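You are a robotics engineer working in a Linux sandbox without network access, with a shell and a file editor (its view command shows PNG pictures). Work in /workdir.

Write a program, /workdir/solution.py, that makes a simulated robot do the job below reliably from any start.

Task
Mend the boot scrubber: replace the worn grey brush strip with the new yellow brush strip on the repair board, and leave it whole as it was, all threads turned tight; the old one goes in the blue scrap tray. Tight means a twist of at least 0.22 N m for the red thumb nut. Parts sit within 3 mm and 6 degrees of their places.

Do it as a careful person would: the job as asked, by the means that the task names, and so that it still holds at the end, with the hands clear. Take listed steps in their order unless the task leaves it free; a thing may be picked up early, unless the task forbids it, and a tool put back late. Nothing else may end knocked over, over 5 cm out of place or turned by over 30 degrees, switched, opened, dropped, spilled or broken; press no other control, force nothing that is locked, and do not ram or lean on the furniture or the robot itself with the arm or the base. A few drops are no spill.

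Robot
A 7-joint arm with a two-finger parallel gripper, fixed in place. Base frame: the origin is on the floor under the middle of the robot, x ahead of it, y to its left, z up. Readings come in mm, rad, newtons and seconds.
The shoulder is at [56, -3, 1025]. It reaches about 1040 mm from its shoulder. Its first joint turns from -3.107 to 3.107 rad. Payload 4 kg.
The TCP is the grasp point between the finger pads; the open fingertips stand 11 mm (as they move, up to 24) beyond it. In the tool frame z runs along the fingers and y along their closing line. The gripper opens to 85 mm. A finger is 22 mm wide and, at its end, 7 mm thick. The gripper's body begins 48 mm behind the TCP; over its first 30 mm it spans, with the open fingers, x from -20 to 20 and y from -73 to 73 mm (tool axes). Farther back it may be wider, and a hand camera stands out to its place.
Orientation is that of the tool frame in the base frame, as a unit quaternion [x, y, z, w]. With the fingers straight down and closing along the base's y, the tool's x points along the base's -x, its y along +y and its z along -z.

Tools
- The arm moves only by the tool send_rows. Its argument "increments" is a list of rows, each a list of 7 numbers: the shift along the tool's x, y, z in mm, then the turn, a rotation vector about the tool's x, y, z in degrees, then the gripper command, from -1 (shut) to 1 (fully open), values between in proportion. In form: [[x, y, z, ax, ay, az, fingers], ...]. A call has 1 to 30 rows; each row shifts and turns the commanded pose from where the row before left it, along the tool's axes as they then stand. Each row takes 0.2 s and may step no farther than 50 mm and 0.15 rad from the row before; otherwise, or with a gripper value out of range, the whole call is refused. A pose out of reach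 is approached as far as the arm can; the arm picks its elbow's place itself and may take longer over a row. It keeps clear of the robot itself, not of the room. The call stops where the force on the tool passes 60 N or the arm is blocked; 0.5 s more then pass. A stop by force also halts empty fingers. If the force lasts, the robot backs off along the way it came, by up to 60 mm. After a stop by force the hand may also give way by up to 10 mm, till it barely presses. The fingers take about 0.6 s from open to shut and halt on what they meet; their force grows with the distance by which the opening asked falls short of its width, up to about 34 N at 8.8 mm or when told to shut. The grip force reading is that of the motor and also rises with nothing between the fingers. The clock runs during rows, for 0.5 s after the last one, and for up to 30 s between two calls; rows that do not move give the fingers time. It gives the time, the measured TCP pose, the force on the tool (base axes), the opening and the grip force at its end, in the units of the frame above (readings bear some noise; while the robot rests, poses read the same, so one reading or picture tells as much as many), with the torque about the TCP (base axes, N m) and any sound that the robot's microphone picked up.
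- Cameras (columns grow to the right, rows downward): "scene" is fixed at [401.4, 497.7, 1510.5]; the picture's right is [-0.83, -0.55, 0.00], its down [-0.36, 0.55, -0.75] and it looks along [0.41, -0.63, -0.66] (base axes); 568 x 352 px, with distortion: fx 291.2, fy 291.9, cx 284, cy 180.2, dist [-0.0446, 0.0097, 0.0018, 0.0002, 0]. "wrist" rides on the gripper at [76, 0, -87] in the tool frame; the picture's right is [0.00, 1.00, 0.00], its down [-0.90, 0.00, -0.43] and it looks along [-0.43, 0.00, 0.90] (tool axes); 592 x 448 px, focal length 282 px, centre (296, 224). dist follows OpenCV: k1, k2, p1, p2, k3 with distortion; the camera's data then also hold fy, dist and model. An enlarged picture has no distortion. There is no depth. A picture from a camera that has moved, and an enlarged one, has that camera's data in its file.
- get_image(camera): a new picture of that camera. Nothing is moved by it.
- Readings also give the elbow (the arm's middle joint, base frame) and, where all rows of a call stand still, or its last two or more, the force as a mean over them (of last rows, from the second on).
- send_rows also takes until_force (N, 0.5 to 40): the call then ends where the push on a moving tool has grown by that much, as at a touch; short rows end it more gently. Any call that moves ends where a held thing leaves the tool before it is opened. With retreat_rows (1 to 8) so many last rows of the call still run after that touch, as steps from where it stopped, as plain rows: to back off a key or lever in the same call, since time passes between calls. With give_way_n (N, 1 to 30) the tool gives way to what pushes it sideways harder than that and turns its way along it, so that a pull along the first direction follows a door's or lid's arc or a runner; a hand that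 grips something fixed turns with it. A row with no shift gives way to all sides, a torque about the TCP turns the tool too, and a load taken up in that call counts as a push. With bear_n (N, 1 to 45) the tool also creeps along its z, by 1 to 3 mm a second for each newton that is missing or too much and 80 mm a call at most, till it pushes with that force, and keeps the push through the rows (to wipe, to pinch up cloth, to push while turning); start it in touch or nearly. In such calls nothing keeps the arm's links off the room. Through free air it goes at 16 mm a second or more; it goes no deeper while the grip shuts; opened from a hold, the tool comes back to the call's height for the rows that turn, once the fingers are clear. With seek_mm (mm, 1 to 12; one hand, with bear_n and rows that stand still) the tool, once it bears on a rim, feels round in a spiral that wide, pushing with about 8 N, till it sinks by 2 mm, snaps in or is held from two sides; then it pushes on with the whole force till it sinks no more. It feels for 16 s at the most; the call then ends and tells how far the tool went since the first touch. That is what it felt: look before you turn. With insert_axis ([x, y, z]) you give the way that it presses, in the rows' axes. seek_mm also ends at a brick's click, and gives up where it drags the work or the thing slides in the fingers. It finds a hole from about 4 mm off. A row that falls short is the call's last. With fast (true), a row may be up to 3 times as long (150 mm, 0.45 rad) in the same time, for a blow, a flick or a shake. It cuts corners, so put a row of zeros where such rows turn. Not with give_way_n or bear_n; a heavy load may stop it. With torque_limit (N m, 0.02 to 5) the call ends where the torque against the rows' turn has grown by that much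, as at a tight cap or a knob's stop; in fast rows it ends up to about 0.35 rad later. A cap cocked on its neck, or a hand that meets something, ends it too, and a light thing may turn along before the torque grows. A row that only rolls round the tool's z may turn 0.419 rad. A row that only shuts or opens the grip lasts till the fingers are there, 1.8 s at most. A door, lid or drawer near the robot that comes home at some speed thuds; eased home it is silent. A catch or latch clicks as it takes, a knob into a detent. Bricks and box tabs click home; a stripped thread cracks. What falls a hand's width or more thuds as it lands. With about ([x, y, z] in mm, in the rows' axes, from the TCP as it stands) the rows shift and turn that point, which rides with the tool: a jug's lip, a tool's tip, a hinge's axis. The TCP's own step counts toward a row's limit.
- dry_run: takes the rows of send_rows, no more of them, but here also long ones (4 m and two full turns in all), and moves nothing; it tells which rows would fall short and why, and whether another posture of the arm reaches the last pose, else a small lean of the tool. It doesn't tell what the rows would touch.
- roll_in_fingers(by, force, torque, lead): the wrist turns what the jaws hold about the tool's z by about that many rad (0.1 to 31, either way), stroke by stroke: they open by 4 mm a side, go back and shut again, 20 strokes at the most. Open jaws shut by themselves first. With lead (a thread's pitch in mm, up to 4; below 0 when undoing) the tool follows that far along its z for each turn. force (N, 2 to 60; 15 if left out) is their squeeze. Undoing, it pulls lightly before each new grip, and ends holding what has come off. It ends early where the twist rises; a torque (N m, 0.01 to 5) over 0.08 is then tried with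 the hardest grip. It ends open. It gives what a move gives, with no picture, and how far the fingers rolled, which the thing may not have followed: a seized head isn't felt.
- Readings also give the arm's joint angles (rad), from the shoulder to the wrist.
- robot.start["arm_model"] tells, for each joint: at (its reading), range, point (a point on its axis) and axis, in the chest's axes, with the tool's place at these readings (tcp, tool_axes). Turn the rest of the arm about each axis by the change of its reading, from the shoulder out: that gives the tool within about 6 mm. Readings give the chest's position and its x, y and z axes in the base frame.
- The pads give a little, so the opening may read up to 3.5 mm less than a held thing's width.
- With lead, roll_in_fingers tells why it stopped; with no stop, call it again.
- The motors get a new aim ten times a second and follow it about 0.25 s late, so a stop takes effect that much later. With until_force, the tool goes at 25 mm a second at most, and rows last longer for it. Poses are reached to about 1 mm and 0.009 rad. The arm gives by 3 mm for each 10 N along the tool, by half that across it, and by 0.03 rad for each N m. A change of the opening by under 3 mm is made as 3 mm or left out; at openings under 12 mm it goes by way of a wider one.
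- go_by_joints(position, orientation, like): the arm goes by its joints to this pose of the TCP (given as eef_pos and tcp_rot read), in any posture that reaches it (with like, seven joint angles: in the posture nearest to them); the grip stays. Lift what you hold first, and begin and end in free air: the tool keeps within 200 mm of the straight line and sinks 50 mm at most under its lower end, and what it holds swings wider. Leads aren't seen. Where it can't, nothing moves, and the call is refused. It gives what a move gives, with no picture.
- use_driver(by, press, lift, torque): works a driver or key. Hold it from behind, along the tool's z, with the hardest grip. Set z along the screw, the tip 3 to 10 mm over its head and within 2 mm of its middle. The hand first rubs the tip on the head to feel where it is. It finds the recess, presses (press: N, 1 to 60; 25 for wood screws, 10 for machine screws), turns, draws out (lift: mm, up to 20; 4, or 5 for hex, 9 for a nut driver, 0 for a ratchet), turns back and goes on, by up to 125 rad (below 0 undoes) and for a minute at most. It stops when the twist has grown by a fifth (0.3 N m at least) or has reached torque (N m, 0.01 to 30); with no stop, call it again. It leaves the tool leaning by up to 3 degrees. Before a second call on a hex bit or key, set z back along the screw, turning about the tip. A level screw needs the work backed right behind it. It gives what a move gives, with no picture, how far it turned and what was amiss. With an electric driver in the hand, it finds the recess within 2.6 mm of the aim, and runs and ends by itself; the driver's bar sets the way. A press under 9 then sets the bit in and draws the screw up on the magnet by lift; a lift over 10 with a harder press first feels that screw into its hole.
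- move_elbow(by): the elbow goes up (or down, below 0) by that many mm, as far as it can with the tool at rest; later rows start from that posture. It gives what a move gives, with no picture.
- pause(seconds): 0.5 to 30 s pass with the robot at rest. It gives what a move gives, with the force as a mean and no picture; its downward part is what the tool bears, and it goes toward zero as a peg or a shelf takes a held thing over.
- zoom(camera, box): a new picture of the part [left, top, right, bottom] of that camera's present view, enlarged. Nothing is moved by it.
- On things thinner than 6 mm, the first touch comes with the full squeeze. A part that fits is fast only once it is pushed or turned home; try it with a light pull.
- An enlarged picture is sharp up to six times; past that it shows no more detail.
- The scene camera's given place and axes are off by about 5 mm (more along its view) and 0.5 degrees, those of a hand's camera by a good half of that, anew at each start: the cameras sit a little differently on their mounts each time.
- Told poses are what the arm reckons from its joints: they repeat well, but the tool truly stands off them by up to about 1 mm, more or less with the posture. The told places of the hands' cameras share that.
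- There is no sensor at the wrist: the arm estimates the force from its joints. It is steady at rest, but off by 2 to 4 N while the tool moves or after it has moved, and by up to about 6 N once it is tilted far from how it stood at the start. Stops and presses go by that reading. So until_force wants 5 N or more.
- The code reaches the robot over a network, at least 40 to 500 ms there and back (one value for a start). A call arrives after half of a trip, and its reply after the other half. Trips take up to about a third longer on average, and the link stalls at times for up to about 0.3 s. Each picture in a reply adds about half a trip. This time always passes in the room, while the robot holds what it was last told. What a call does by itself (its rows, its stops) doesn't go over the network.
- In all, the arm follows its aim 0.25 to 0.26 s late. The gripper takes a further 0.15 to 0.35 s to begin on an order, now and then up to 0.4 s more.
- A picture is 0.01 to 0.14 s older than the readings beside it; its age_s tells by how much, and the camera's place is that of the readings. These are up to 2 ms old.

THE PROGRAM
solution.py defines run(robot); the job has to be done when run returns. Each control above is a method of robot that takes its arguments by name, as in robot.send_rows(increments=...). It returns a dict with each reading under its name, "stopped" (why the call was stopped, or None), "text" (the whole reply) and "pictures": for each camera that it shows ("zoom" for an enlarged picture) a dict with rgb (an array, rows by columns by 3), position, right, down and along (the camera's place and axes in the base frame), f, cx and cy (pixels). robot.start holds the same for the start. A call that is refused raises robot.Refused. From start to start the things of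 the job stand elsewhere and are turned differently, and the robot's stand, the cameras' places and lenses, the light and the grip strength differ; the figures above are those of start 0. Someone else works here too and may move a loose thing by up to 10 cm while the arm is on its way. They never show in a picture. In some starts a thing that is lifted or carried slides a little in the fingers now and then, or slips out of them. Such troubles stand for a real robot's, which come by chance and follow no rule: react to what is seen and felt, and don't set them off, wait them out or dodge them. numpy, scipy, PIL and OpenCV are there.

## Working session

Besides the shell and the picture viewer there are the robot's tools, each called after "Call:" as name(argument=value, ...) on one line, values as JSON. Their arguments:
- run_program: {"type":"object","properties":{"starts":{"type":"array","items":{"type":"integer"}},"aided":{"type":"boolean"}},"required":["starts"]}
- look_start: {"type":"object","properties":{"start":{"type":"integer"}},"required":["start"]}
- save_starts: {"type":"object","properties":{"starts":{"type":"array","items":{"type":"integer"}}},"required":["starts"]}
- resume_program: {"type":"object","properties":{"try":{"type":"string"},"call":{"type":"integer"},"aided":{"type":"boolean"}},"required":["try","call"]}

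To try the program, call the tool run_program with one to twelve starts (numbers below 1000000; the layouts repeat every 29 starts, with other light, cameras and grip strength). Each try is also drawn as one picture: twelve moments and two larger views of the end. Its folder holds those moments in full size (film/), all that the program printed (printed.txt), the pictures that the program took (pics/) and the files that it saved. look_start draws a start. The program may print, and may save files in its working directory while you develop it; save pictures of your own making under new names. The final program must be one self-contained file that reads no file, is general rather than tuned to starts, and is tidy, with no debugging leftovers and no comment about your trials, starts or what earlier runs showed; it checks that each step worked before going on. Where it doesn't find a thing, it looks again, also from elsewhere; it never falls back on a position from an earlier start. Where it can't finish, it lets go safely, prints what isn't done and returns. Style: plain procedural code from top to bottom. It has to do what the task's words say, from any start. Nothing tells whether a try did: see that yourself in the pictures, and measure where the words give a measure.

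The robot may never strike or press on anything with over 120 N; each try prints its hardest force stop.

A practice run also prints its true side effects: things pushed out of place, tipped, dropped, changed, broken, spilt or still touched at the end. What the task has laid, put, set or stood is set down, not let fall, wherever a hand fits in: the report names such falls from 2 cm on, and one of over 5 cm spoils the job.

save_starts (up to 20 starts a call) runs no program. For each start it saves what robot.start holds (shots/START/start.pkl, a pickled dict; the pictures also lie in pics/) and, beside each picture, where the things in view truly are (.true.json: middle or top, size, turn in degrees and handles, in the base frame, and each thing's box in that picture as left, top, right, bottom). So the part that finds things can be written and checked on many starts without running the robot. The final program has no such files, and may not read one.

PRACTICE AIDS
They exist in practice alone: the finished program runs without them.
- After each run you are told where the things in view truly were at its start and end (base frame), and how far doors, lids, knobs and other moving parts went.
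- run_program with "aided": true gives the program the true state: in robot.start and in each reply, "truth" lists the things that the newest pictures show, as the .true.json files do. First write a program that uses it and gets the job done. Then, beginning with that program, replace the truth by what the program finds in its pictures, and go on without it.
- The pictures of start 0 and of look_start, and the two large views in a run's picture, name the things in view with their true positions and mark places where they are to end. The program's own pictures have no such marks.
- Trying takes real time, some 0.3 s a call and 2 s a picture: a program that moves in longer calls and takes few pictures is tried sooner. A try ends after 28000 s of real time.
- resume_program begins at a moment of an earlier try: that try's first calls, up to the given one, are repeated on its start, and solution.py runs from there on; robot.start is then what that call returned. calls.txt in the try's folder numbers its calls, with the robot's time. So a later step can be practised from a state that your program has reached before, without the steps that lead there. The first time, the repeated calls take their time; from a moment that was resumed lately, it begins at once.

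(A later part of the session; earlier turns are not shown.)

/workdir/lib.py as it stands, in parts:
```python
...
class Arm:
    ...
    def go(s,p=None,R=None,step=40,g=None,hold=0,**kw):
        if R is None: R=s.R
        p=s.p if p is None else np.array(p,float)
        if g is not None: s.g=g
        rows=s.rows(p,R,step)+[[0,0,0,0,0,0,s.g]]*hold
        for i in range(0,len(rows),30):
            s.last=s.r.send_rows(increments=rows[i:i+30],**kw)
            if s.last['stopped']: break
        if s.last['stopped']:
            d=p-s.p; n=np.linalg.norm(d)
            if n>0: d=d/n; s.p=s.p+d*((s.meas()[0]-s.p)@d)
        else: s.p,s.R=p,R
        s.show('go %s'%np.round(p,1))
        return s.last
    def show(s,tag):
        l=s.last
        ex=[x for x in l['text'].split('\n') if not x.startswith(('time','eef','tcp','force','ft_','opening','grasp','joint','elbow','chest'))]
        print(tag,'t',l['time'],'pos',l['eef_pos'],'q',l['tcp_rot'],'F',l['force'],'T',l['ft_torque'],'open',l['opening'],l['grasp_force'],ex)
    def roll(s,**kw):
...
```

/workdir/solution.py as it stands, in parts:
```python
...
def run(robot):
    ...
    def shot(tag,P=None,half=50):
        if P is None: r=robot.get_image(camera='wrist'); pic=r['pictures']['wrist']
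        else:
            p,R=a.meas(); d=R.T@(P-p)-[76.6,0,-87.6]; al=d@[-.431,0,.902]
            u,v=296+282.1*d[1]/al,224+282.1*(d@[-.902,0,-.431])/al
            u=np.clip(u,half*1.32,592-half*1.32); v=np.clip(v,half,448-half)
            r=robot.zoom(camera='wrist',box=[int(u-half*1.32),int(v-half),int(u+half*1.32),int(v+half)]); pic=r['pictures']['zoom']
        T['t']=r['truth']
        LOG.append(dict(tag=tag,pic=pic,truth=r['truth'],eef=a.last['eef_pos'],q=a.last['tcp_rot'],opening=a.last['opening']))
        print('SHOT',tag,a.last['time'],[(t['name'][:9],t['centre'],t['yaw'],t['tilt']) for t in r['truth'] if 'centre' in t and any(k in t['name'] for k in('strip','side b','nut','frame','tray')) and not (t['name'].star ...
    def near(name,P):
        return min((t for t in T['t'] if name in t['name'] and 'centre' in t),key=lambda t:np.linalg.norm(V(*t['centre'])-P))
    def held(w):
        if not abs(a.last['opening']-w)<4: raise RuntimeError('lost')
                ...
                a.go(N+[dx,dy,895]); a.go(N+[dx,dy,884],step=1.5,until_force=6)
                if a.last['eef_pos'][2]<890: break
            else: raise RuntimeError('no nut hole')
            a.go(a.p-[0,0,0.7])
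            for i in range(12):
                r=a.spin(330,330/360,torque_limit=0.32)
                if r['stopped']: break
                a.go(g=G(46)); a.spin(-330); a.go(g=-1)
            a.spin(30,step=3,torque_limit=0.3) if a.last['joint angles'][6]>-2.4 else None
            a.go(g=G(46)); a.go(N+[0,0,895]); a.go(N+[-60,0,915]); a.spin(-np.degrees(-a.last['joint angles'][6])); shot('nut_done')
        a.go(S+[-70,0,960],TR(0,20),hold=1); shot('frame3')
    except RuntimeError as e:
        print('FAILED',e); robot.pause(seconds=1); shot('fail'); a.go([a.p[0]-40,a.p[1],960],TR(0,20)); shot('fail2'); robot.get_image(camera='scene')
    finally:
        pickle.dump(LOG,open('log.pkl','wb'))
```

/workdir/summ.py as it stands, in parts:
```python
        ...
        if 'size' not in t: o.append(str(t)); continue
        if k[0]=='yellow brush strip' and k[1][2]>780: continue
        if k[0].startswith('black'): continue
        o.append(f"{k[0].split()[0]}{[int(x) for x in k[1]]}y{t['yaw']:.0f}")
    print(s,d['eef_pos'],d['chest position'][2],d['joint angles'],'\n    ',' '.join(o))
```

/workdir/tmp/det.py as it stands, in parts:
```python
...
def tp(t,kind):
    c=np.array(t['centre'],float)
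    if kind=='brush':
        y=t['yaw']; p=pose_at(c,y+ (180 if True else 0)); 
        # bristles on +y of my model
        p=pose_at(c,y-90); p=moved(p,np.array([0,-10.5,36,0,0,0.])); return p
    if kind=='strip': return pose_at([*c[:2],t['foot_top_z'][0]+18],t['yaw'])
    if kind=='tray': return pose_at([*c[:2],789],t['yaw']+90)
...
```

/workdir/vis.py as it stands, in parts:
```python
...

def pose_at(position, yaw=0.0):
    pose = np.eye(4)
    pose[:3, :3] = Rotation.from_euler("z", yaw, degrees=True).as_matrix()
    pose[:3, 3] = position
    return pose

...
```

```bash
cd /workdir; cat > core.py <<'EOF'
"""Mend the boot scrubber: swap its worn brush strip for the new one.

Both thumb nuts and both side brushes come off and are set down on the board, the worn strip goes
into the scrap tray, the new one into its slot, and the side brushes and nuts go back on.

Lengths are in mm, angles in degrees, and poses are 4x4 matrices. A part's axes start in the middle
of its top face, x along its length and z up. The frame's axes start on the board under its middle,
with y running from stud to stud.
"""
from itertools import combinations, product
from types import SimpleNamespace

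import cv2
import numpy as np
from scipy.optimize import least_squares
from scipy.spatial.transform import Rotation

UP = np.array([0.0, 0.0, 1.0])

# The scrubber; heights are above the board.
STUD_Y = 95.0
SLOTS_X = (-81.0, -27.0, 27.0, 81.0)
LUG_TOP, STRIP_TOP, WALL_TOP, BRUSH_TOP, STUD_TOP, NUT_TOP = 13.0, 26.0, 42.0, 98.0, 107.0, 115.3
THREAD_PITCH = 1.0
THREAD_LENGTH = 5.2     # how far a nut runs from the thread's start down to its seat
TWIST_LIMIT = 0.33      # N m: the 0.22 asked for, with a margin for the noise of the reading

# The robot.
WRIST_BEHIND_TCP, WRIST_REACH = 310.0, 734.0
ELBOW_UP = [0, 0.6, 0, 1.2, 0, 1.3, 0]
LOOKOUTS = [(600, -80), (560, 200), (520, -340), (420, -80), (700, 0)]
LOOKOUT_HEIGHT = 1100.0
TRAVEL_HEIGHT = 158.0   # of the TCP above the board: the fingertips clear the whole scrubber
HALF_STROKE = 120.0     # the wrist turns a nut this far to either side of its middle

# How far a fit may move a pose: along, then about, its x, y and z.
LYING = np.array([20, 20, 1e-3, 1e-3, 1e-3, 20])
LOOSE = np.array([20, 20, 20, 0.3, 10, 20])
PINCHED = np.array([20, 20, 20, 0.3, 10, 0.5])
ROUND = np.array([20, 20, 40, 10, 10, 1e-3])


# ---------------------------------------------------------------- geometry

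def pose_at(position, yaw=0.0):
    pose = np.eye(4)
    pose[:3, :3] = Rotation.from_euler("z", yaw, degrees=True).as_matrix()
    pose[:3, 3] = position
    return pose


def moved(pose, change):
    """The pose shifted along and then turned about its own axes."""
    step = pose_at(change[:3])
    step[:3, :3] = Rotation.from_rotvec(np.array(change[3:], float), degrees=True).as_matrix()
    return pose @ step


def raised(pose, height):
    return pose_at(height * UP) @ pose


def apply(pose, points):
    return np.asarray(points, float) @ pose[:3, :3].T + pose[:3, 3]


def wrap(angle):
    return (angle + 180) % 360 - 180


def yaw_of(pose):
    return np.degrees(np.arctan2(pose[1, 0], pose[0, 0]))


def tilt_of(pose):
    return np.degrees(np.arccos(min(abs(pose[2, 2]), 1.0)))


def level(pose):
    return pose_at(pose[:3, 3], yaw_of(pose))


def apart(first, second, length=0.0):
    """The largest distance between two poses, over a bar of this length along their x."""
    ends = [(-length / 2, 0, 0), (length / 2, 0, 0)]
    return np.linalg.norm(apply(first, ends) - apply(second, ends), axis=1).max()


def hand_over(pose, lean=0.0, roll=0.0):
    """A tool pose that points down at this one, its camera towards +x and leaning back."""
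    return moved(moved(moved(pose, (0, 0, 0, roll, 0, 0)), (0, 0, 0, 0, -lean, 0)), (0, 0, 0, 180, 0, 0))


def hand_points(opening):
    """Points on the underside of the fingers, knuckles, body and camera, in the tool's axes."""
    inner = opening / 2
    fingers = [((-11, 11), (inner, inner + 8 + 0.32 * rise), 23 - rise) for rise in range(0, 40, 6)]
    body = [((-20, 20), (inner, inner + 34), -30), ((-20, 20), (0, inner + 34), -48), ((-46, 82), (0, 14), -68)]
    return np.array([(x, side * y, z) for xs, ys, z in fingers + body for side in (-1, 1)
                     for x in np.linspace(*xs, 2 + int(np.ptp(xs) / 7))
                     for y in np.linspace(*ys, 2 + int(np.ptp(ys) / 7))])


def room_for(points, things):
    """Each point's distance from the nearest of the things, taken as solid down to the board."""
    room = np.full(points.shape[:-1], np.inf)
    for thing in things:
        x, y, z = np.moveaxis(apply(np.linalg.inv(thing.pose), points), -1, 0)
        for xs, ys, zs in thing.boxes:
            beyond = np.stack([np.maximum(xs[0] - x, x - xs[1]), np.maximum(ys[0] - y, y - ys[1]), z - zs[1]])
            distance = np.linalg.norm(np.maximum(beyond, 0), axis=0) + np.minimum(beyond.max(axis=0), 0)
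            room = np.minimum(room, distance)
    return room


# ---------------------------------------------------------------- models of the things
# boxes: the room that a thing takes up, as ranges of x, y and z.
# stencil: patches of its top view, as (colour, weight, range of x, range of y).
# edges: runs of outline, as (shade that falls outwards, points, outward directions, one-sided).

def straight_edge(shade, start, end, outward, count, one_sided=True):
    return shade, np.linspace(start, end, count), np.tile(np.array(outward, float), (count, 1)), one_sided


def hole_edge(shade, radius, count, span=360.0):
    angles = np.radians(180 + span * ((np.arange(count) + 0.5) / count - 0.5))
    outward = np.column_stack([np.cos(angles), np.sin(angles), 0 * angles])
    return shade, radius * outward, -outward, False


def slab_edges(shade, half_x, half_y, spans):
    edges = []
    for side in (-1, 1):
        edges.append(straight_edge(shade, (side * half_x, 4 - half_y, 0), (side * half_x, half_y - 4, 0),
                                   (side, 0, 0), 10))
        edges += [straight_edge(shade, (a, side * half_y, 0), (b, side * half_y, 0), (0, side, 0), (b - a) // 5 + 2)
                  for a, b in spans]
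    return edges


def mirrored(colour, weight, xs, ys):
    """A patch and its twin across the middle."""
    return [(colour, weight, xs, ys), (colour, weight, (-xs[1], -xs[0]), (-ys[1], -ys[0]))]


def new_nut(name, seat):
    return SimpleNamespace(
        name=name, kind="nut", seat=seat, pose=None, length=0, width=34, height=17,
        boxes=[((-17, 17), (-17, 17), (-17, 0))],
        stencil=[("dark", 2, (-2.2, 2.2), (-2.2, 2.2)), ("dark", -1, (-7, 7), (-7, 7)), ("red", 2, (-11, 11), (-11, 11))]
        + mirrored("red", -0.3, (-8, 8), (23, 27)),
        edges=[hole_edge("r", 3.32, 48)], yaws=[0], rise=9, opening=46, lean=0)


def new_side_brush(name, seat):
    return SimpleNamespace(
        name=name, kind="brush", seat=seat, pose=None, length=200, width=30, height=72,
        boxes=[((-100, 100), (-15, 15), (-72, 0)), ((-92, 92), (15, 37), (-68, -17))],
        stencil=[("wood", 3, (-97, 97), (-12, 12)), ("dark", 2, (-80, 80), (18, 24)), ("dark", 0.5, (-2, 2), (-2, 2)),
                 ("wood", -0.5, (-97, 97), (-24, -18))] + mirrored("wood", -1, (104, 114), (-12, 12)),
        edges=slab_edges("r-b", 100, 15, [(-94, 94)]), yaws=range(0, 360, 4), rise=9, opening=44, lean=15)


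def new_strip(name, seat, yellow):
    return SimpleNamespace(
        name=name, kind="strip", seat=seat, pose=None, length=220, width=36, height=18,
        boxes=[((-110, 110), (-18, 18), (-18, 0)), ((-76, 76), (-15, 15), (0, 21))],
        stencil=[("yellow", 1.5 if yellow else -1.5, (-68, 68), (-9, 9)), ("wood", -1, (-68, 68), (-9, 9))]
        + mirrored("wood", 1.5, (84, 107), (-15, 15)) + mirrored("wood", -0.7, (114, 122), (-15, 15))
        + mirrored("wood", -0.7, (-105, 105), (22, 28)),
        edges=slab_edges("r-b", 110, 18, [(-107, -82), (82, 107)]), yaws=range(0, 180, 4), rise=12, opening=42, lean=15)


def new_tray():
    return SimpleNamespace(
        name="scrap tray", kind="tray", seat=None, pose=None, length=270, width=85, height=30,
        boxes=[((-135, 135), (-42.5, 42.5), (-30, 0))],
        stencil=mirrored("blue", 1, (-132, 132), (28, 40)) + mirrored("blue", 1, (120, 132), (-40, 40))
        + mirrored("blue", -1, (-132, 132), (46, 56)) + mirrored("blue", -1, (139, 149), (-40, 40)),
        edges=slab_edges("b-r", 135, 42.5, [(-120, 120)]), yaws=range(0, 180, 3))


def new_frame(pose):
    walls = [straight_edge("g-r", (-104, side * y, WALL_TOP), (104, side * y, WALL_TOP), (0, side * out, 0), 30, out > 0)
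             for side in (-1, 1) for y, out in ((115, 1), (111, -1))]
    stencil = [patch for x in SLOTS_X for patch in
               mirrored("wood", 1, (x - 15, x + 15), (84, 107)) + mirrored("wood", -0.5, (x + 21, x + 33), (84, 107))
               + [("wood", -0.5, (x - 9, x + 9), (-68, 68))]] + mirrored("wood", -2, (-100, 100), (114, 124))
    return SimpleNamespace(
        name="scrubber frame", kind="frame", pose=pose, edges=walls, stencil=stencil,
        boxes=[((-108, 108), (-115, 115), (0, WALL_TOP))]
        + [((-4, 4), (y - 4, y + 4), (0, STUD_TOP)) for y in (-STUD_Y, STUD_Y)])


# ---------------------------------------------------------------- pictures

def ramp(values, low, high):
    return np.clip((values - low) / (high - low), 0, 1)


def camera_pose(picture):
    pose = pose_at(picture["position"])
    pose[:3, :3] = Rotation.from_matrix(np.column_stack([picture[k] for k in ("right", "down", "along")])).as_matrix()
    return pose


def white_of(rgb):
    """The colour of the bright, nearly grey part of a picture."""
    pixels = rgb.reshape(-1, 3).astype(float)
    total = pixels.sum(axis=1)
    bright = pixels[total >= np.median(total)]
    tint = np.ptp(bright, axis=1) / np.maximum(bright.sum(axis=1), 1)
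    return np.maximum(np.median(bright[tint <= np.percentile(tint, 70)], axis=0), 1)


def make_view(job, picture):
    """A picture as colour layers (0 to 1) for searching and shades in linear light for edges."""
    r, g, b = cv2.split((picture["rgb"] / job.white).astype(np.float32))
    total = r + g + b + 0.15
    warmth, redness = (r - b) / total, (r - g) / total
    layers = {
        "wood": ramp(warmth, 0.07, 0.12) * ramp(warmth, 0.32, 0.26) * ramp(redness, 0.2, 0.15) * ramp(total, 1.1, 1.6),
        "red": ramp(redness, 0.09, 0.14),
        "blue": ramp(warmth, -0.1, -0.2),
        "yellow": ramp((g - b) / total, 0.11, 0.16),
        "dark": ramp(total, 1.2, 0.85),
        "board": ramp(np.abs(warmth) + np.abs(redness), 0.09, 0.05) * ramp(total, 1.6, 2.0),
    }
    r, g, b = r ** 2.2, g ** 2.2, b ** 2.2
    layers.update({"r": r, "r-b": (r - b) / 2, "b-r": b - r, "g-r": 2 * (g - r)})

    centre = np.array([picture["cx"], picture["cy"]]) - 0.5
    across, down = np.meshgrid((np.arange(r.shape[1]) - centre[0]) / picture["f"],
                               (np.arange(r.shape[0]) - centre[1]) / picture["f"])
    beside = np.abs(across) - 0.0037 * job.reply["opening"] - 0.018
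    hand = (beside > 0) & (down > 0.1 + 0.55 * np.maximum(beside - 0.16, 0)) | (down > 0.66)
    layers["seen"] = (~hand).astype(np.float32)
    told = camera_pose(picture)
    return SimpleNamespace(told=told, camera=moved(told, job.mount), f=picture["f"], centre=centre, layers=layers)


def look(job, target=None, radius=0.0):
    """The hand camera's whole view, or an enlargement round a point."""
    height, width = job.wrist["rgb"].shape[:2]
    box = [0, 0, width, height]
    if target is not None:
        x, y, depth = apply(np.linalg.inv(moved(tool_pose(job) @ job.camera_in_tool, job.mount)), target)
        scale = job.wrist["f"] / max(depth, 50)
        half = np.array([width / height, 1]) * np.clip(radius * scale, 38, height / 2)
        middle = np.clip([job.wrist["cx"] + x * scale, job.wrist["cy"] + y * scale], half, [width, height] - half)
        box = [int(round(v)) for v in (*(middle - half), *(middle + half))]
    return make_view(job, job.robot.zoom(camera="wrist", box=box)["pictures"]["zoom"])


def project(view, points):
    local = (points - view.camera[:3, 3]) @ view.camera[:3, :3]
    return local[..., :2] / np.maximum(local[..., 2:], 1.0) * view.f + view.centre


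def ray_through(view, pixel):
    """The line of sight through a pixel, scaled to fall by 1 mm."""
    ray = view.camera[:3, :3] @ np.append((pixel - view.centre) / view.f, 1.0)
    return ray / abs(ray[2])


def sample(view, layer, pixels):
    return cv2.remap(view.layers[layer], pixels.astype(np.float32), None, cv2.INTER_LINEAR)


def hide(view, things):
    """Marks what lies behind these things as unseen."""
    for thing in things:
        for box in thing.boxes:
            corners = apply(thing.pose, list(product(*[(low - 2, high + 2) for low, high in box])))
            hull = cv2.convexHull(np.clip(project(view, corners), -9999, 9999).astype(np.int32))
            cv2.fillConvexPoly(view.layers["seen"], hull, 0.0)
    return view


def plan_grid(centre, radius, cell):
    steps = np.arange(-round(radius / cell), round(radius / cell) + 1) * cell
    x, y = np.meshgrid(steps, steps, indexing="ij")
    return np.dstack([x, y, 0 * x]) + centre


def search(view, stencil, centre, radius, yaws, cell, taken=()):
    """The level pose near the centre at which the stencil matches best, and its score (up to 1)."""
    size = max(np.hypot(np.abs(xs).max(), np.abs(ys).max()) for _, _, xs, ys in stencil)
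    size, radius = cell * np.ceil(size / cell), cell * np.ceil(radius / cell)
    pixels = project(view, plan_grid(centre, radius + size, cell))
    plans = {colour: (2 * sample(view, colour, pixels) - 1) * sample(view, "seen", pixels)
             for colour in {patch[0] for patch in stencil}}
    spots = plan_grid(centre, radius, cell)
    barred = sum(2.0 * (np.linalg.norm(spots[..., :2] - place[:2], axis=-1) < 25) for place in taken)
    best = (pose_at(centre), -1.0)
    for yaw in yaws:
        x, y, _ = np.moveaxis(plan_grid(0, size, cell) @ pose_at(0, yaw)[:3, :3], -1, 0)
        kernels = {colour: np.zeros(x.shape, np.float32) for colour in plans}
        for colour, weight, xs, ys in stencil:
            patch = (x >= xs[0]) & (x <= xs[1]) & (y >= ys[0]) & (y <= ys[1])
            kernels[colour] += weight * patch / patch.sum()
        scores = sum(cv2.matchTemplate(plans[colour], kernels[colour], cv2.TM_CCORR) for colour in plans)
        scores = scores / sum(abs(patch[1]) for patch in stencil) - barred
        top = np.unravel_index(np.argmax(scores), scores.shape)
        if scores[top] > best[1]:
            best = (pose_at(spots[top], yaw), float(scores[top]))
    return best


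def trace_edges(view, edges, pose, reach):
    """Looks across each visible point of an outline for the steepest fall of its shade.

    A row holds the model's point (3), the pixel found (2), the mm that a pixel's step means
    across the edge (2) and whether the fall was sharp.
    """
    rows = []
    for shade, points, outward, one_sided in edges:
        world, ways = apply(pose, points), outward @ pose[:3, :3].T
        pixels = project(view, world)
        along = project(view, world + np.cross(pose[:3, 2], ways)) - pixels
        normal = along[:, ::-1] * [1, -1] / np.maximum(np.linalg.norm(along, axis=1, keepdims=True), 1e-6)
        scale = np.sum((project(view, world + ways) - pixels) * normal, axis=1)
        normal, scale = normal * np.sign(scale)[:, None], np.maximum(np.abs(scale), 1e-3)
        span = np.ceil(min(reach * np.median(scale), 60)) + 4
        offsets = np.arange(-span, span + 0.1, 0.5)
        across = pixels[:, None] + offsets[:, None] * normal[:, None]
        profile = np.mean([sample(view, shade, across + shift * along[:, None]) for shift in (-0.4, 0, 0.4)], axis=0)
        profile = cv2.GaussianBlur(profile, (9, 1), 1.6)
        fall = profile[:, :-6] - profile[:, 6:]
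        peak = np.argmax(fall[:, 1:-1], axis=1) + 1
        before, at, after = (fall[np.arange(len(peak)), peak + k] for k in (-1, 0, 1))
        place = offsets[peak + 3] + 0.25 * (before - after) / np.minimum(before - 2 * at + after, -1e-6)
        visible = sample(view, "seen", across[:, 6:-6]).min(axis=1) > 0.9
        if one_sided:
            visible &= np.sum((view.camera[:3, 3] - world) * ways, axis=1) < 1.0
        sharp = (at > 0.04) & (at >= before) & (at >= after)
        rows.append(np.column_stack([points, pixels + place[:, None] * normal, normal / scale[:, None], sharp])[visible])
    return np.vstack(rows)


def fit_edges(view, edges, guess, reach, freedom):
    """The pose near the guess that lays the outline on the picture, and the share that agrees."""
    change = np.zeros(6)
    for width in (reach, reach / 2, min(reach / 2, 0.8)):
        traced = trace_edges(view, edges, moved(guess, change * freedom), width)
        found = traced[traced[:, 7] > 0]

        def misses(trial):
            pixels = project(view, apply(moved(guess, trial * freedom), found[:, :3]))
            return np.sum((pixels - found[:, 3:5]) * found[:, 5:7], axis=1)

        change = least_squares(lambda trial: np.append(misses(trial), 0.2 * trial), change,
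                               loss="soft_l1" if width == reach else "cauchy", f_scale=width / 4).x
    agree = np.abs(misses(change)) < min(reach / 5, 0.7)
    return moved(guess, change * freedom), agree.sum() / max(len(traced), 20)


# ---------------------------------------------------------------- moving the arm

def tool_pose(job):
    pose = pose_at(job.reply["eef_pos"])
    pose[:3, :3] = Rotation.from_quat(job.reply["tcp_rot"]).as_matrix()
    return pose


def heading(job, tool):
    """How far the wrist is rolled from its middle at this tool pose."""
    away = tool[:2, 3] - job.shoulder[:2]
    return wrap(yaw_of(tool) - np.degrees(np.arctan2(away[1], away[0])))


def within_reach(job, tool):
    """The tool pose, leant back just enough for the wrist to get there."""
    tool = tool.copy()
    sideways = np.cross(tool[:3, 3] - job.shoulder, UP)
    lean = Rotation.from_rotvec(0.25 * sideways / np.linalg.norm(sideways), degrees=True).as_matrix()
    for _ in range(120):
        if np.linalg.norm(apply(tool, -WRIST_BEHIND_TCP * UP) - job.shoulder) <= WRIST_REACH:
            break
        tool[:3, :3] = lean @ tool[:3, :3]
    return tool


def send(job, steps, **options):
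    """Sends rows and tells whether they were stopped. Raises LookupError if the load is lost."""
    rows = [[*map(float, step), job.fingers] for step in steps]
    for first in range(0, len(rows), 30):
        job.reply = job.robot.send_rows(increments=rows[first:first + 30], **options)
        if job.held:
            job.held.pose = tool_pose(job) @ job.in_hand
            if job.reply["opening"] < job.held.width - 6:
                part, job.held = job.held, None
                raise LookupError(f"the {part.name} slipped out of the fingers")
        if job.reply["stopped"]:
            return True
    return False


def go(job, goal, step=35.0, **options):
    """Moves the tool straight to the goal, rolling the way that the wrist allows."""
    start, goal = tool_pose(job), within_reach(job, goal)
    turn = start[:3, :3].T @ goal[:3, :3]
    twist = np.degrees(np.arctan2(turn[1, 0] - turn[0, 1], turn[0, 0] + turn[1, 1]))
    swing = Rotation.from_matrix(turn @ pose_at(0, -twist)[:3, :3]).as_rotvec(degrees=True)
    twist += 360 * round((heading(job, start) - heading(job, goal) - twist) / 360)
    shift = start[:3, :3].T @ (goal[:3, 3] - start[:3, 3])
    count = 1 + int(max(np.linalg.norm(shift) / step, np.hypot(np.linalg.norm(swing), twist) / 7.5))
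    path = [moved(np.eye(4), [*shift * t, *swing * t]) @ pose_at(0, twist * t) for t in np.linspace(0, 1, count + 1)]
    hops = [np.linalg.inv(a) @ b for a, b in zip(path, path[1:])]
    steps = [[*hop[:3, 3], *Rotation.from_matrix(hop[:3, :3]).as_rotvec(degrees=True)] for hop in hops]
    return send(job, steps + [np.zeros(6)], **options)


def settle(job, goal, tolerance=0.35, length=100.0):
    """Corrects the little by which the joints miss a goal that the tool is already near."""
    for _ in range(5):
        miss = np.linalg.inv(within_reach(job, goal)) @ tool_pose(job)
        turn = np.linalg.norm(Rotation.from_matrix(miss[:3, :3]).as_rotvec())
        if np.hypot(*miss[:2, 3]) < tolerance and abs(miss[2, 3]) < 0.8 and turn * length < 1.5 * tolerance:
            return
        go(job, goal)


def lower(job, goal, force=8.0):
    """Feels its way down to the goal and returns how far above it the tool has stopped."""
    for _ in range(5):
        before = job.reply["eef_pos"][2]
        if not go(job, goal, step=5.0, until_force=force) or before - job.reply["eef_pos"][2] < 1:
            break
    return job.reply["eef_pos"][2] - goal[2, 3]


def travel_height(job):
    """The TCP's height at which the hand and its load pass over everything on the board."""
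    hang = 0 if job.held is None else job.held.rise + job.held.height + STUD_TOP + 17
    return job.frame.pose[2, 3] + max(TRAVEL_HEIGHT, hang)


def rise(job):
    tool = tool_pose(job)
    if tool[2, 3] < travel_height(job) - 3:
        go(job, raised(tool, travel_height(job) - tool[2, 3]), step=12.0 if job.held else 25.0)


def travel(job, goal):
    """Goes up and over to the goal, or to the travel height above it."""
    rise(job)
    if go(job, raised(goal, max(travel_height(job) - goal[2, 3], 0)), step=30.0):
        raise RuntimeError(f"the arm was stopped on its way: {job.reply['stopped']}")


def set_fingers(job, opening):
    job.fingers = float(np.clip(opening / 42.5 - 1, -1, 1))
    send(job, [np.zeros(6)])


def roll(job, angle, lead=0.0, step=23.0, **options):
    """Rolls the tool, clockwise from above, following a thread of this lead."""
    count = 1 + int(abs(angle) / step)
    return send(job, [[0, 0, lead * angle / 360 / count, 0, 0, angle / count]] * count, **options)


# ---------------------------------------------------------------- finding things

def others(job, part):
    return [job.frame] + [other for other in job.parts if other is not part and other.pose is not None]


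def seat_of(job, part):
    return job.frame.pose @ part.seat


def on_seat(job, part):
    """Whether the part is at, or straight above, its place in the scrubber."""
    return part.seat is not None and np.linalg.norm((part.pose - seat_of(job, part))[:2, 3]) < 5


def turned_like(part, pose, reference):
    """Of the two ways round that a strip or the tray can be read, the one nearer the reference."""
    flip = part.kind != "brush" and abs(wrap(yaw_of(pose) - yaw_of(reference))) > 90
    return pose @ pose_at(0, 180) if flip else pose


def measure(job, part, guess, freedom=LOOSE):
    """The part's exact pose if it is within a few mm of the guess, else None."""
    if part.kind == "nut":
        view = look(job, guess[:3, 3], 20)
        pose, score = search(view, part.stencil, guess[:3, 3], 12, [0], 0.5)
        pose, share = fit_edges(view, part.edges, pose, 1.5, ROUND)
        return pose if score > 0.25 and share > 0.8 else None
    view = hide(look(job), [job.held] if job.held not in (None, part) else [])
    pose, share = fit_edges(view, part.edges, guess, 5.0, LYING if part.kind == "tray" else freedom)
    return pose if share > 0.7 else None


def spot(job, part, view, centre, radius):
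    """Searches a view for the part, on the board or at its seat's height; None if it isn't there."""
    taken = [other.pose[:3, 3] for other in others(job, part) if other.kind == part.kind]
    heights = [part.height] + ([] if part.seat is None else [part.seat[2, 3]])
    cell = 1.0 if part.kind == "nut" else 2.0
    matches = [search(view, part.stencil, np.append(centre[:2], job.frame.pose[2, 3] + height), radius, part.yaws,
                      cell, taken) for height in heights]
    pose, score = max(matches, key=lambda match: match[1])
    if score < 0.35:
        return None
    if part.kind == "nut":
        return measure(job, part, pose)
    pose, share = fit_edges(view, part.edges, pose, 5.0, LYING)
    return pose if share > 0.55 else None


def viewpoints(job, near):
    """Tool poses that look down on a place, first from close by and then from farther round."""
    for back, aside, height in ((50, 0, 200), (70, 0, 270), (70, 110, 270), (70, -110, 270), (170, 0, 270)):
        place = pose_at(np.append(near[:2], job.frame.pose[2, 3] + height), yaw_of(job.frame.pose))
        yield hand_over(place @ pose_at((-back, aside, 0)), lean=20)


def find(job, part):
    """Looks for the part round the place where it was last seen, then all over the board."""
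    places = [apply(job.frame.pose, (-25, y, 0)) for y in (210, -210)]
    tries = [(tool, place) for tools in zip(*[viewpoints(job, place) for place in places])
             for tool, place in zip(tools, places)]
    if part.pose is not None:
        tries = [(tool, part.pose[:3, 3]) for tool in viewpoints(job, part.pose[:3, 3])] + tries[2:6]
    for tool, place in tries:
        travel(job, tool)
        pose = spot(job, part, hide(look(job), [job.held] if job.held else []), place, 200)
        if pose is not None:
            part.pose = turned_like(part, pose, job.frame.pose)
            return
    raise RuntimeError(f"the {part.name} can't be found")


def shift_frame(job, pose):
    """Takes a new pose of the frame, which carries along whatever sits in it."""
    for part in job.parts:
        if part.pose is not None and part is not job.held and on_seat(job, part):
            part.pose = pose @ np.linalg.inv(job.frame.pose) @ part.pose
    job.frame.pose = pose


def measure_frame(job):
    """Fits the open frame's walls and strips in a new picture; tells whether they were there."""
    covers = [part for part in job.parts if part is job.held or part.kind == "brush"]
    edges = job.frame.edges + [(shade, apply(strip.seat, points), outward @ strip.seat[:3, :3].T, one_sided)
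                               for strip in job.kept_strips for shade, points, outward, one_sided in strip.edges]
    pose, share = fit_edges(hide(look(job), covers), edges, job.frame.pose, 3.0, LYING)
    if share > 0.6:
        shift_frame(job, pose)
    return share > 0.6


def find_frame(job):
    """Finds the frame again, by a side brush that sits on it or else by its strips."""
    mounted = [part for part in job.brushes if part is not job.held and on_seat(job, part)]
    if mounted:
        brush = mounted[0]
        riders = [(part, np.linalg.inv(job.frame.pose) @ part.pose) for part in job.parts
                  if part is not job.held and part.pose is not None and on_seat(job, part)]
        find(job, brush)
        job.frame.pose = pose_at(np.append(apply(brush.pose, np.linalg.inv(brush.seat)[:3, 3])[:2], job.frame.pose[2, 3]),
                                 yaw_of(brush.pose) - yaw_of(brush.seat))
        for part, place in riders:
            part.pose = job.frame.pose @ place
        return
    for tool in viewpoints(job, job.frame.pose[:3, 3]):
        travel(job, tool)
        view = hide(look(job), [job.held] if job.held else [])
        pose, score = search(view, job.frame.stencil, apply(job.frame.pose, STRIP_TOP * UP), 140,
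                             yaw_of(job.frame.pose) + np.arange(-45, 46, 1.5), 2.0)
        if score > 0.3:
            shift_frame(job, raised(pose, -STRIP_TOP))
            if measure_frame(job):
                return
    raise RuntimeError("the scrubber's frame can't be found")


def nut_pair(view):
    """The tops of two round red things of a nut's size that stand a stud spacing apart."""
    _, _, stats, centres = cv2.connectedComponentsWithStats((view.layers["red"] > 0.9).astype(np.uint8))
    blobs = [(ray_through(view, centre), 2 * np.sqrt(area / np.pi)) for (_, _, w, h, area), centre in zip(stats, centres)
             if area > 60 and area > 0.6 * w * h and max(w, h) < 1.5 * min(w, h)]
    best, least = None, 0.25
    for (first, first_size), (second, second_size) in combinations(blobs, 2):
        drop = 2 * STUD_Y / np.linalg.norm(first - second)
        sizes = [size / view.f * drop * (ray @ view.camera[:3, 2]) for ray, size in ((first, first_size), (second, second_size))]
        misfit = np.abs(np.array(sizes) / 35 - 1).max()
        if misfit < least:
            best, least = [view.camera[:3, 3] + drop * ray for ray in (first, second)], misfit
    return best


def frame_from_nuts(job, tops):
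    """The frame's pose, with its x pointing away from the robot."""
    middle, span = np.mean(tops, axis=0), tops[1] - tops[0]
    pose = pose_at(middle - NUT_TOP * UP, np.degrees(np.arctan2(span[1], span[0])) - 90)
    return pose if abs(heading(job, pose)) <= 90 else pose @ pose_at(0, 180)


def survey(job):
    """Finds the scrubber by its thumb nuts."""
    set_fingers(job, 85)
    for x, y in LOOKOUTS:
        tool = hand_over(pose_at((x, y, LOOKOUT_HEIGHT)), lean=20)
        job.reply = job.robot.go_by_joints(position=tool[:3, 3].tolist(), like=ELBOW_UP,
                                           orientation=Rotation.from_matrix(tool[:3, :3]).as_quat().tolist())
        job.white = white_of(job.robot.get_image(camera="wrist")["pictures"]["wrist"]["rgb"])
        tops = nut_pair(look(job))
        if tops is not None:
            break
    else:
        raise RuntimeError("the scrubber can't be found")
    job.frame = new_frame(frame_from_nuts(job, tops))
    for side, name in ((-1, "right"), (1, "left")):
        job.nuts.append(new_nut(f"{name} thumb nut", pose_at((0, side * STUD_Y, NUT_TOP))))
        job.brushes.append(new_side_brush(f"{name} side brush", pose_at((0, side * STUD_Y, BRUSH_TOP), 90 + 90 * side)))
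    job.parts += job.nuts + job.brushes
    for part in job.parts:
        part.pose = seat_of(job, part)


def calibrate(job):
    """Finds how the hand camera truly sits, from views of both nuts' holes from several sides."""
    sightings = []
    for index, nut in enumerate(job.nuts):
        for back, height, turn, lean in ((0, 70, 0, 22), (0, 35, 80, 0), (0, 35, -80, 0), (25, 40, 0, 0)):
            tool = hand_over(pose_at(nut.pose[:3, 3] + height * UP, turn - heading(job, pose_at(nut.pose[:3, 3])))
                             @ pose_at((-back, 0, 0)), lean)
            travel(job, tool)
            pose = measure(job, nut, level(nut.pose))
            if pose is None:
                return False
            camera = tool_pose(job) @ job.camera_in_tool
            sightings.append((index, camera, apply(np.linalg.inv(moved(camera, job.mount)), pose[:3, 3])))
            nut.pose = level(pose)

    def misses(unknown):
        tops = np.column_stack([unknown[6:10].reshape(2, 2), [unknown[10]] * 2])
        rows = [unknown[:6] / [3, 3, 3, 0.3, 0.3, 0.3], [(np.linalg.norm(tops[0] - tops[1]) - 2 * STUD_Y) / 0.3]]
        for index, camera, seen in sightings:
            miss = apply(np.linalg.inv(moved(camera, unknown[:6])), tops[index]) - seen
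            depth = miss @ seen / np.linalg.norm(seen)
            rows += [(miss - depth * seen / np.linalg.norm(seen)) / 0.15, [depth / 0.6]]
        return np.concatenate(rows)

    first, second = (nut.pose[:3, 3] for nut in job.nuts)
    fit = least_squares(misses, np.concatenate([job.mount, first[:2], second[:2], first[2:]]))
    if np.abs(fit.fun).max() > 6:
        return False
    job.mount = fit.x[:6]
    job.frame.pose = frame_from_nuts(job, np.column_stack([fit.x[6:10].reshape(2, 2), [fit.x[10]] * 2]))
    for part in job.parts:
        part.pose = seat_of(job, part)
    return True


def map_board(job):
    """Notes how much bare board there is round each spot, seen from both sides of the scrubber."""
    job.spots = plan_grid(job.frame.pose[:3, 3], 460, 4.0)
    bare = np.zeros(job.spots.shape[:2], bool)
    for y in (-220, 0, 220):
        travel(job, hand_over(job.frame.pose @ pose_at((-110, y, 270)), lean=20))
        view = look(job)
        pixels = project(view, job.spots)
        bare |= (sample(view, "board", pixels) > 0.5) & (sample(view, "seen", pixels) > 0.5)
    under_frame = room_for(job.spots, [job.frame]) < 12
    _, regions = cv2.connectedComponents(cv2.erode((bare | under_frame).astype(np.uint8), np.ones((3, 3))))
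    board = regions == regions[len(regions) // 2, len(regions) // 2]
    job.bare_room = 4.0 * cv2.distanceTransform(board.astype(np.uint8), cv2.DIST_L2, 5)


def take_stock(job):
    """Finds the scrubber, the free room beside it, the scrap tray and the new strip."""
    for _ in range(3):
        job.parts, job.nuts, job.brushes = [], [], []
        survey(job)
        if calibrate(job):
            break
        rise(job)
    else:
        raise RuntimeError("the thumb nuts can't be seen well enough")
    map_board(job)
    job.tray, job.spare = new_tray(), new_strip("new strip", None, yellow=True)
    job.parts += [job.tray, job.spare]
    find(job, job.tray)
    find(job, job.spare)


def pick_out_worn_strip(job):
    """Tells the grey strip from the yellow ones in the open frame."""
    for tool in viewpoints(job, job.frame.pose[:3, 3]):
        travel(job, tool)
        if not measure_frame(job):
            find_frame(job)
            continue
        view = look(job)
        tufts = [apply(job.frame.pose, plan_grid((x, 0, STRIP_TOP + 14), 6, 1.0) * [1, 8, 1]) for x in SLOTS_X]
        yellow = np.array([sample(view, "yellow", project(view, points)).mean() for points in tufts])
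        if np.sort(yellow)[0] < 0.5 * np.sort(yellow)[1]:
            break
    else:
        raise RuntimeError("the worn strip can't be told from the others")
    strips = [new_strip("worn strip" if share == yellow.min() else "strip", pose_at((x, 0, STRIP_TOP), 90),
                        yellow=share > yellow.min()) for x, share in zip(SLOTS_X, yellow)]
    for strip in strips:
        strip.pose = seat_of(job, strip)
    job.parts += strips
    job.worn = strips[np.argmin(yellow)]
    job.kept_strips = [strip for strip in strips if strip is not job.worn]
    job.spare.seat = job.worn.seat


# ---------------------------------------------------------------- picking up and setting down

def hand_room(job, part, tool, opening):
    return room_for(apply(tool, hand_points(opening)), others(job, part)).min()


def choose_grasp(job, part):
    """The hand's pose in the part's axes: the plainest one that keeps clear of the neighbours."""
    if part.kind == "nut":
        ways = [(turn, lean, 0, 0) for turn in range(0, 360, 15) for lean in (0, -20, 20)]
    else:
        ways = [(turn, part.lean, tip, -np.sign(tip) * 1.5) for turn in (0, 180) for tip in (0, -6, 6, -12, 12)]
    best, top_score = None, -np.inf
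    for turn, lean, tip, aside in ways:
        grasp = hand_over(pose_at(part.rise * UP, turn) @ pose_at((0, aside, 0)), lean, tip)
        tool = level(part.pose) @ grasp
        twist = abs(heading(job, tool))
        score = (min(hand_room(job, part, tool, part.opening), 8 if part.kind == "nut" else 2)
                 - 0.004 * twist - 20 * (twist > 150) - 0.15 * abs(tip) - 0.35 * abs(lean - part.lean))
        if score > top_score:
            best, top_score = grasp, score
    return best


def reach_for(job, part):
    """Brings the open fingers round the part, looking again at each stage of the way down."""
    rise(job)
    set_fingers(job, part.opening)
    for attempt in range(8):
        if attempt > 0:
            was_seated = on_seat(job, part)
            find(job, part)
            if was_seated and abs(part.pose[2, 3] - seat_of(job, part)[2, 3]) < 4 and not on_seat(job, part):
                find_frame(job)
        travel(job, level(part.pose) @ choose_grasp(job, part))
        pose = measure(job, part, level(part.pose))
        if pose is None:
            continue
        part.pose = pose
        grasp = choose_grasp(job, part)
        travel(job, level(part.pose) @ grasp)
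        above = 22 + part.boxes[-1][2][1].__class__(max(box[2][1] for box in part.boxes))
        for height in (above, 0):
            if lower(job, raised(level(part.pose) @ grasp, height)) > 3:
                break
            pose = measure(job, part, level(part.pose))
            if pose is None or apart(pose, part.pose, part.length) > 4:
                break
            part.pose = pose
            if height:
                settle(job, raised(level(pose) @ grasp, height), 0.5)
        else:
            return
    raise RuntimeError(f"the fingers can't get round the {part.name}")


def grip(job, part):
    set_fingers(job, 0)
    if abs(job.reply["opening"] - part.width + 0.5) > 3.5:
        raise LookupError(f"the fingers missed the {part.name}")


def take_hold(job, part):
    """Notes that the gripped part now rides with the hand, square to the finger pads."""
    in_hand = np.linalg.inv(tool_pose(job)) @ part.pose
    if part.kind != "nut":
        turn = Rotation.from_matrix(in_hand[:3, :3]).as_euler("YXZ", degrees=True)
        pitch = np.degrees(np.arctan2(-in_hand[0, 2], -in_hand[2, 2]))
        in_hand = moved(moved(pose_at(in_hand[:3, 3] * [1, 0, 1]), (0, 0, 0, 0, pitch, 0)), (0, 0, 0, 180, 0, 0)) \
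            @ pose_at(0, 0 if in_hand[0, 0] > 0 else 180)
    job.held, job.in_hand = part, in_hand


def measure_hold(job):
    """Looks at how the held part sits in the fingers; tells whether it could be made out."""
    part = job.held
    pose = measure(job, part, tool_pose(job) @ job.in_hand, PINCHED)
    if pose is not None:
        part.pose, job.in_hand = pose, np.linalg.inv(tool_pose(job)) @ pose
    return pose is not None


def release(job):
    part, job.held = job.held, None
    set_fingers(job, part.opening)
    rise(job)


def pick_up(job, part):
    reach_for(job, part)
    if part.kind == "nut" and on_seat(job, part):
        unscrew(job, part)
    else:
        grip(job, part)
        take_hold(job, part)
    rise(job)
    measure_hold(job)


def tool_for(job, target):
    """The tool pose that holds the part at the target, with the least roll of the wrist."""
    turns = {"nut": range(0, 360, 15), "strip": (0, 180), "brush": (0,)}[job.held.kind]
    tools = [target @ pose_at(0, turn) @ np.linalg.inv(job.in_hand) for turn in turns]
    room = 8 if job.held.kind == "nut" else -np.inf
    return max(tools, key=lambda tool: max(min(hand_room(job, job.held, tool, job.held.opening), room), -99)
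               - 0.03 * abs(heading(job, tool)))


def set_down(job, target):
    """Lowers the held part onto the target and lets go; tells whether it met the ground there."""
    tool = tool_for(job, target)
    travel(job, tool)
    measure_hold(job)
    tool = tool_for(job, target)
    travel(job, tool)
    if lower(job, raised(tool, -8), force=6.0) > 16:
        rise(job)
        return False
    release(job)
    return True


def park(job):
    """Sets the held part down on bare board, well clear of everything else."""
    part = job.held
    yaw = yaw_of(job.frame.pose @ part.seat)
    xs, ys = (np.linspace(min(box[axis][0] for box in part.boxes), max(box[axis][1] for box in part.boxes), count)
              for axis, count in ((0, 11), (1, 3)))
    room = np.minimum(job.bare_room, room_for(job.spots, others(job, part))).astype(np.float32)
    reach = np.linalg.norm(job.spots[..., :2] - job.shoulder[:2], axis=-1)
    wish = apply(job.frame.pose, (-165, part.seat[1, 3] / 2, 0) if part.kind == "nut" else (-45, 0, 0))
    margin = np.full(room.shape, 38.0)
    for x, y, _ in apply(pose_at(0, yaw), list(product(xs, ys, [0]))) / 4.0:
        margin = np.minimum(margin, cv2.warpAffine(room, np.float32([[1, 0, -y], [0, 1, -x]]), room.shape[::-1]))
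    score = np.where((margin > 8) & (reach > 330) & (reach < 790),
                     margin - 0.06 * np.linalg.norm(job.spots - wish, axis=-1), -np.inf)
    for _ in range(3):
        place = job.spots[np.unravel_index(np.argmax(score), score.shape)]
        if np.isfinite(score.max()) and set_down(job, pose_at(place + part.height * UP, yaw)):
            return
        score[np.linalg.norm(job.spots - place, axis=-1) < 60] = -np.inf
    raise RuntimeError(f"there is no free place for the {part.name}")


def handle(job, part, put):
    """Picks the part up and puts it, starting over after a slip, a miss or a failed check."""
    for _ in range(6):
        try:
            pick_up(job, part)
            if put(job, part):
                return
            if job.held:
                park(job)
        except LookupError as mishap:
            print(f"Trying again: {mishap}.")
            set_fingers(job, part.opening)
    raise RuntimeError(f"the {part.name} couldn't be put in its place")


# ---------------------------------------------------------------- the thumb nuts

def regrip(job, nut, wrist):
    """Opens, rolls the wrist to this heading, centres on the nut and grips it again."""
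    set_fingers(job, nut.opening)
    roll(job, heading(job, tool_pose(job)) - wrist)
    pose = measure(job, nut, level(nut.pose))
    if pose is None or apart(pose, nut.pose) > 5:
        raise LookupError(f"the {nut.name} isn't on its stud")
    nut.pose = pose
    settle(job, hand_over(pose_at(pose[:3, 3] + nut.rise * UP, yaw_of(tool_pose(job)))), 0.7)
    grip(job, nut)


def height_over_seat(job, part):
    return part.pose[2, 3] - seat_of(job, part)[2, 3]


def unscrew(job, nut):
    """Turns the nut until a light pull lifts it off its stud."""
    for _ in range(20):
        regrip(job, nut, -HALF_STROKE)
        take_hold(job, nut)
        roll(job, -2 * HALF_STROKE, THREAD_PITCH)
        if height_over_seat(job, nut) > THREAD_LENGTH - 0.5:
            before = job.reply["eef_pos"][2]
            stopped = send(job, [[0, 0, -1.25, 0, 0, 0]] * 4, until_force=7)
            if job.reply["eef_pos"][2] > before + 2.5:
                return
            if not stopped:
                send(job, [[0, 0, 5, 0, 0, 0]])
        job.held = None
    raise RuntimeError(f"the {nut.name} won't come off")


def measure_stud(job, nut):
    """The middle of the stud's tip, from its outline against the side brush; None if not seen."""
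    tip = raised(seat_of(job, nut), STUD_TOP - NUT_TOP - 1)
    view = look(job, tip[:3, 3], 15)
    towards = view.camera[:3, 3] - tip[:3, 3]
    yaw = np.degrees(np.arctan2(towards[1], towards[0]))
    stencil = [("wood", -2, (-2, 2), (-2, 2)), ("wood", 1, (-6, -3.5), (-3, 3))] + mirrored("wood", 0.5, (-2, 2), (4.5, 7))
    pose, score = search(view, stencil, tip[:3, 3], 6, [yaw], 0.25)
    pose, share = fit_edges(view, [hole_edge("r-b", 3.0, 24, span=150)], pose, 1.2, LYING * [1, 1, 1, 1, 1, 1e-4])
    return pose[:3, 3] + UP if score > 0.5 and share > 0.7 else None


def start_nut(job, nut):
    """Sets the held nut onto its stud; tells whether it has sunk onto the tip."""
    for _ in range(2):
        seat = seat_of(job, nut)
        upright = pose_at(seat[:3, 3], yaw_of(job.frame.pose))
        travel(job, hand_over(upright @ pose_at((-25, 0, 0))))
        tip = measure_stud(job, nut)
        if tip is not None:
            break
        find_frame(job)
    else:
        return False
    for dx, dy in [(0, 0), (0, 0), (0.9, 0), (-0.9, 0), (0, 0.9), (0, -0.9), (1.8, 0), (-1.8, 0), (0, 1.8), (0, -1.8)]:
        if not measure_hold(job) or tilt_of(job.in_hand) > 4:
            return False
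        foot = apply(job.in_hand, -nut.height * UP)
        target = pose_at(tip + [dx, dy, 0], HALF_STROKE - heading(job, pose_at(tip)))
        tool = hand_over(target) @ pose_at(-foot)
        go(job, raised(tool, 9))
        settle(job, raised(tool, 3), 0.3, length=40)
        if lower(job, raised(tool, -7), force=6.0) < 5:
            return True
        go(job, raised(tool, 9))
    return False


def screw_on(job, nut):
    """Puts the held nut on its stud and turns it tight."""
    if not start_nut(job, nut):
        return False
    send(job, [[0, 0, 0.7, 0, 0, 0]])
    roll(job, 2 * HALF_STROKE, THREAD_PITCH)
    job.held = None
    for _ in range(20):
        regrip(job, nut, HALF_STROKE)
        if roll(job, 2 * HALF_STROKE, THREAD_PITCH, torque_limit=TWIST_LIMIT):
            # A tight nut is down on the side brush and stops a slow turn from a fresh grip as well.
            regrip(job, nut, 30)
            if roll(job, 60, step=3.0, torque_limit=TWIST_LIMIT) and height_over_seat(job, nut) < 1.5:
                set_fingers(job, nut.opening)
                rise(job)
                return True
    set_fingers(job, nut.opening)
    return False


# ---------------------------------------------------------------- the strips and side brushes

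def put_aside(job, part):
    park(job)
    return True


def put_in_tray(job, strip):
    """Lays the held strip in the middle of the scrap tray and checks that it lies there."""
    tray = job.tray
    for _ in range(5):
        target = raised(tray.pose, 4 + strip.height - tray.height)
        tool = tool_for(job, target)
        travel(job, tool)
        measure_hold(job)
        lower(job, raised(tool_for(job, target), tray.height + 12))
        pose = measure(job, tray, tray.pose)
        if pose is not None and apart(pose, tray.pose, tray.length) < 6:
            break
        find(job, tray)
    else:
        return False
    if lower(job, raised(tool_for(job, target), -8), force=6.0) > 16:
        return False
    strip.seat = None
    release(job)
    find(job, tray)
    pose = measure(job, strip, level(strip.pose))
    return pose is not None and np.all(np.abs(apply(np.linalg.inv(tray.pose), pose[:3, 3])) < (25, 22, 15))


def sight_frame(job, part):
    """Measures the frame from over the held part's seat, with the load out of the way."""
    for _ in range(3):
        aside = (0, 60, 0) if part.kind == "brush" else (0, 0, 0)
        travel(job, tool_for(job, seat_of(job, part) @ pose_at(aside)))
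        measure_hold(job)
        if measure_frame(job):
            return
        find_frame(job)
    raise RuntimeError("the scrubber's frame can't be seen well enough")


def slide_home(job, part, gates, offset):
    """Lowers the held part into its seat, lining it up anew over each edge that it has to pass."""
    for gate in gates:
        for height in (gate + 9, gate + 2.5):
            tool = tool_for(job, moved(seat_of(job, part), offset))
            if lower(job, raised(tool, height), force=6.0) > 2.5:
                return False
            if height > gate + 5:
                before = job.in_hand
                if not measure_hold(job) or (gate != gates[0] and tilt_of(np.linalg.inv(before) @ job.in_hand) > 1.5):
                    return False
        settle(job, raised(tool, height), 0.3)
    return lower(job, raised(tool, -4), force=8.0) < 6


def sits_right(job, part):
    """Looks whether the part lies flat and square in its seat."""
    seat = seat_of(job, part)
    pose = measure(job, part, turned_like(part, seat, part.pose))
    if pose is None:
        return False
    part.pose = pose
    return apart(pose, turned_like(part, seat, pose), part.length) < 2.6


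def put_in_seat(job, part):
    """Fits the held strip between the frame's walls and lugs, or the side brush onto its stud."""
    foot = part.seat[2, 3] - part.height
    gates = [top - foot for top in ((STUD_TOP, WALL_TOP) if part.kind == "brush" else (WALL_TOP, LUG_TOP))]
    for dx, dy, turn in [(0, 0, 0), (0, 0, 0), (0.8, 0, 0), (-0.8, 0, 0), (0, 0.8, 0.4), (0, -0.8, -0.4),
                         (0, 0.8, -0.4), (0, -0.8, 0.4)]:
        sight_frame(job, part)
        travel(job, tool_for(job, seat_of(job, part)))
        if slide_home(job, part, gates, (dx, dy, 0, 0, 0, turn)):
            release(job)
            return sits_right(job, part)
    return False


def check_whole(job):
    """Looks once more at everything that was put back."""
    for part in job.brushes:
        travel(job, level(part.pose) @ choose_grasp(job, part))
        if not sits_right(job, part):
            raise RuntimeError(f"the {part.name} doesn't sit right")


def let_go(job):
    """Sets down whatever is still held and takes the hand up, clear of the work."""
    if job.frame is None:
        return
    try:
        if job.held:
            park(job)
    except (RuntimeError, LookupError):
        if job.held:
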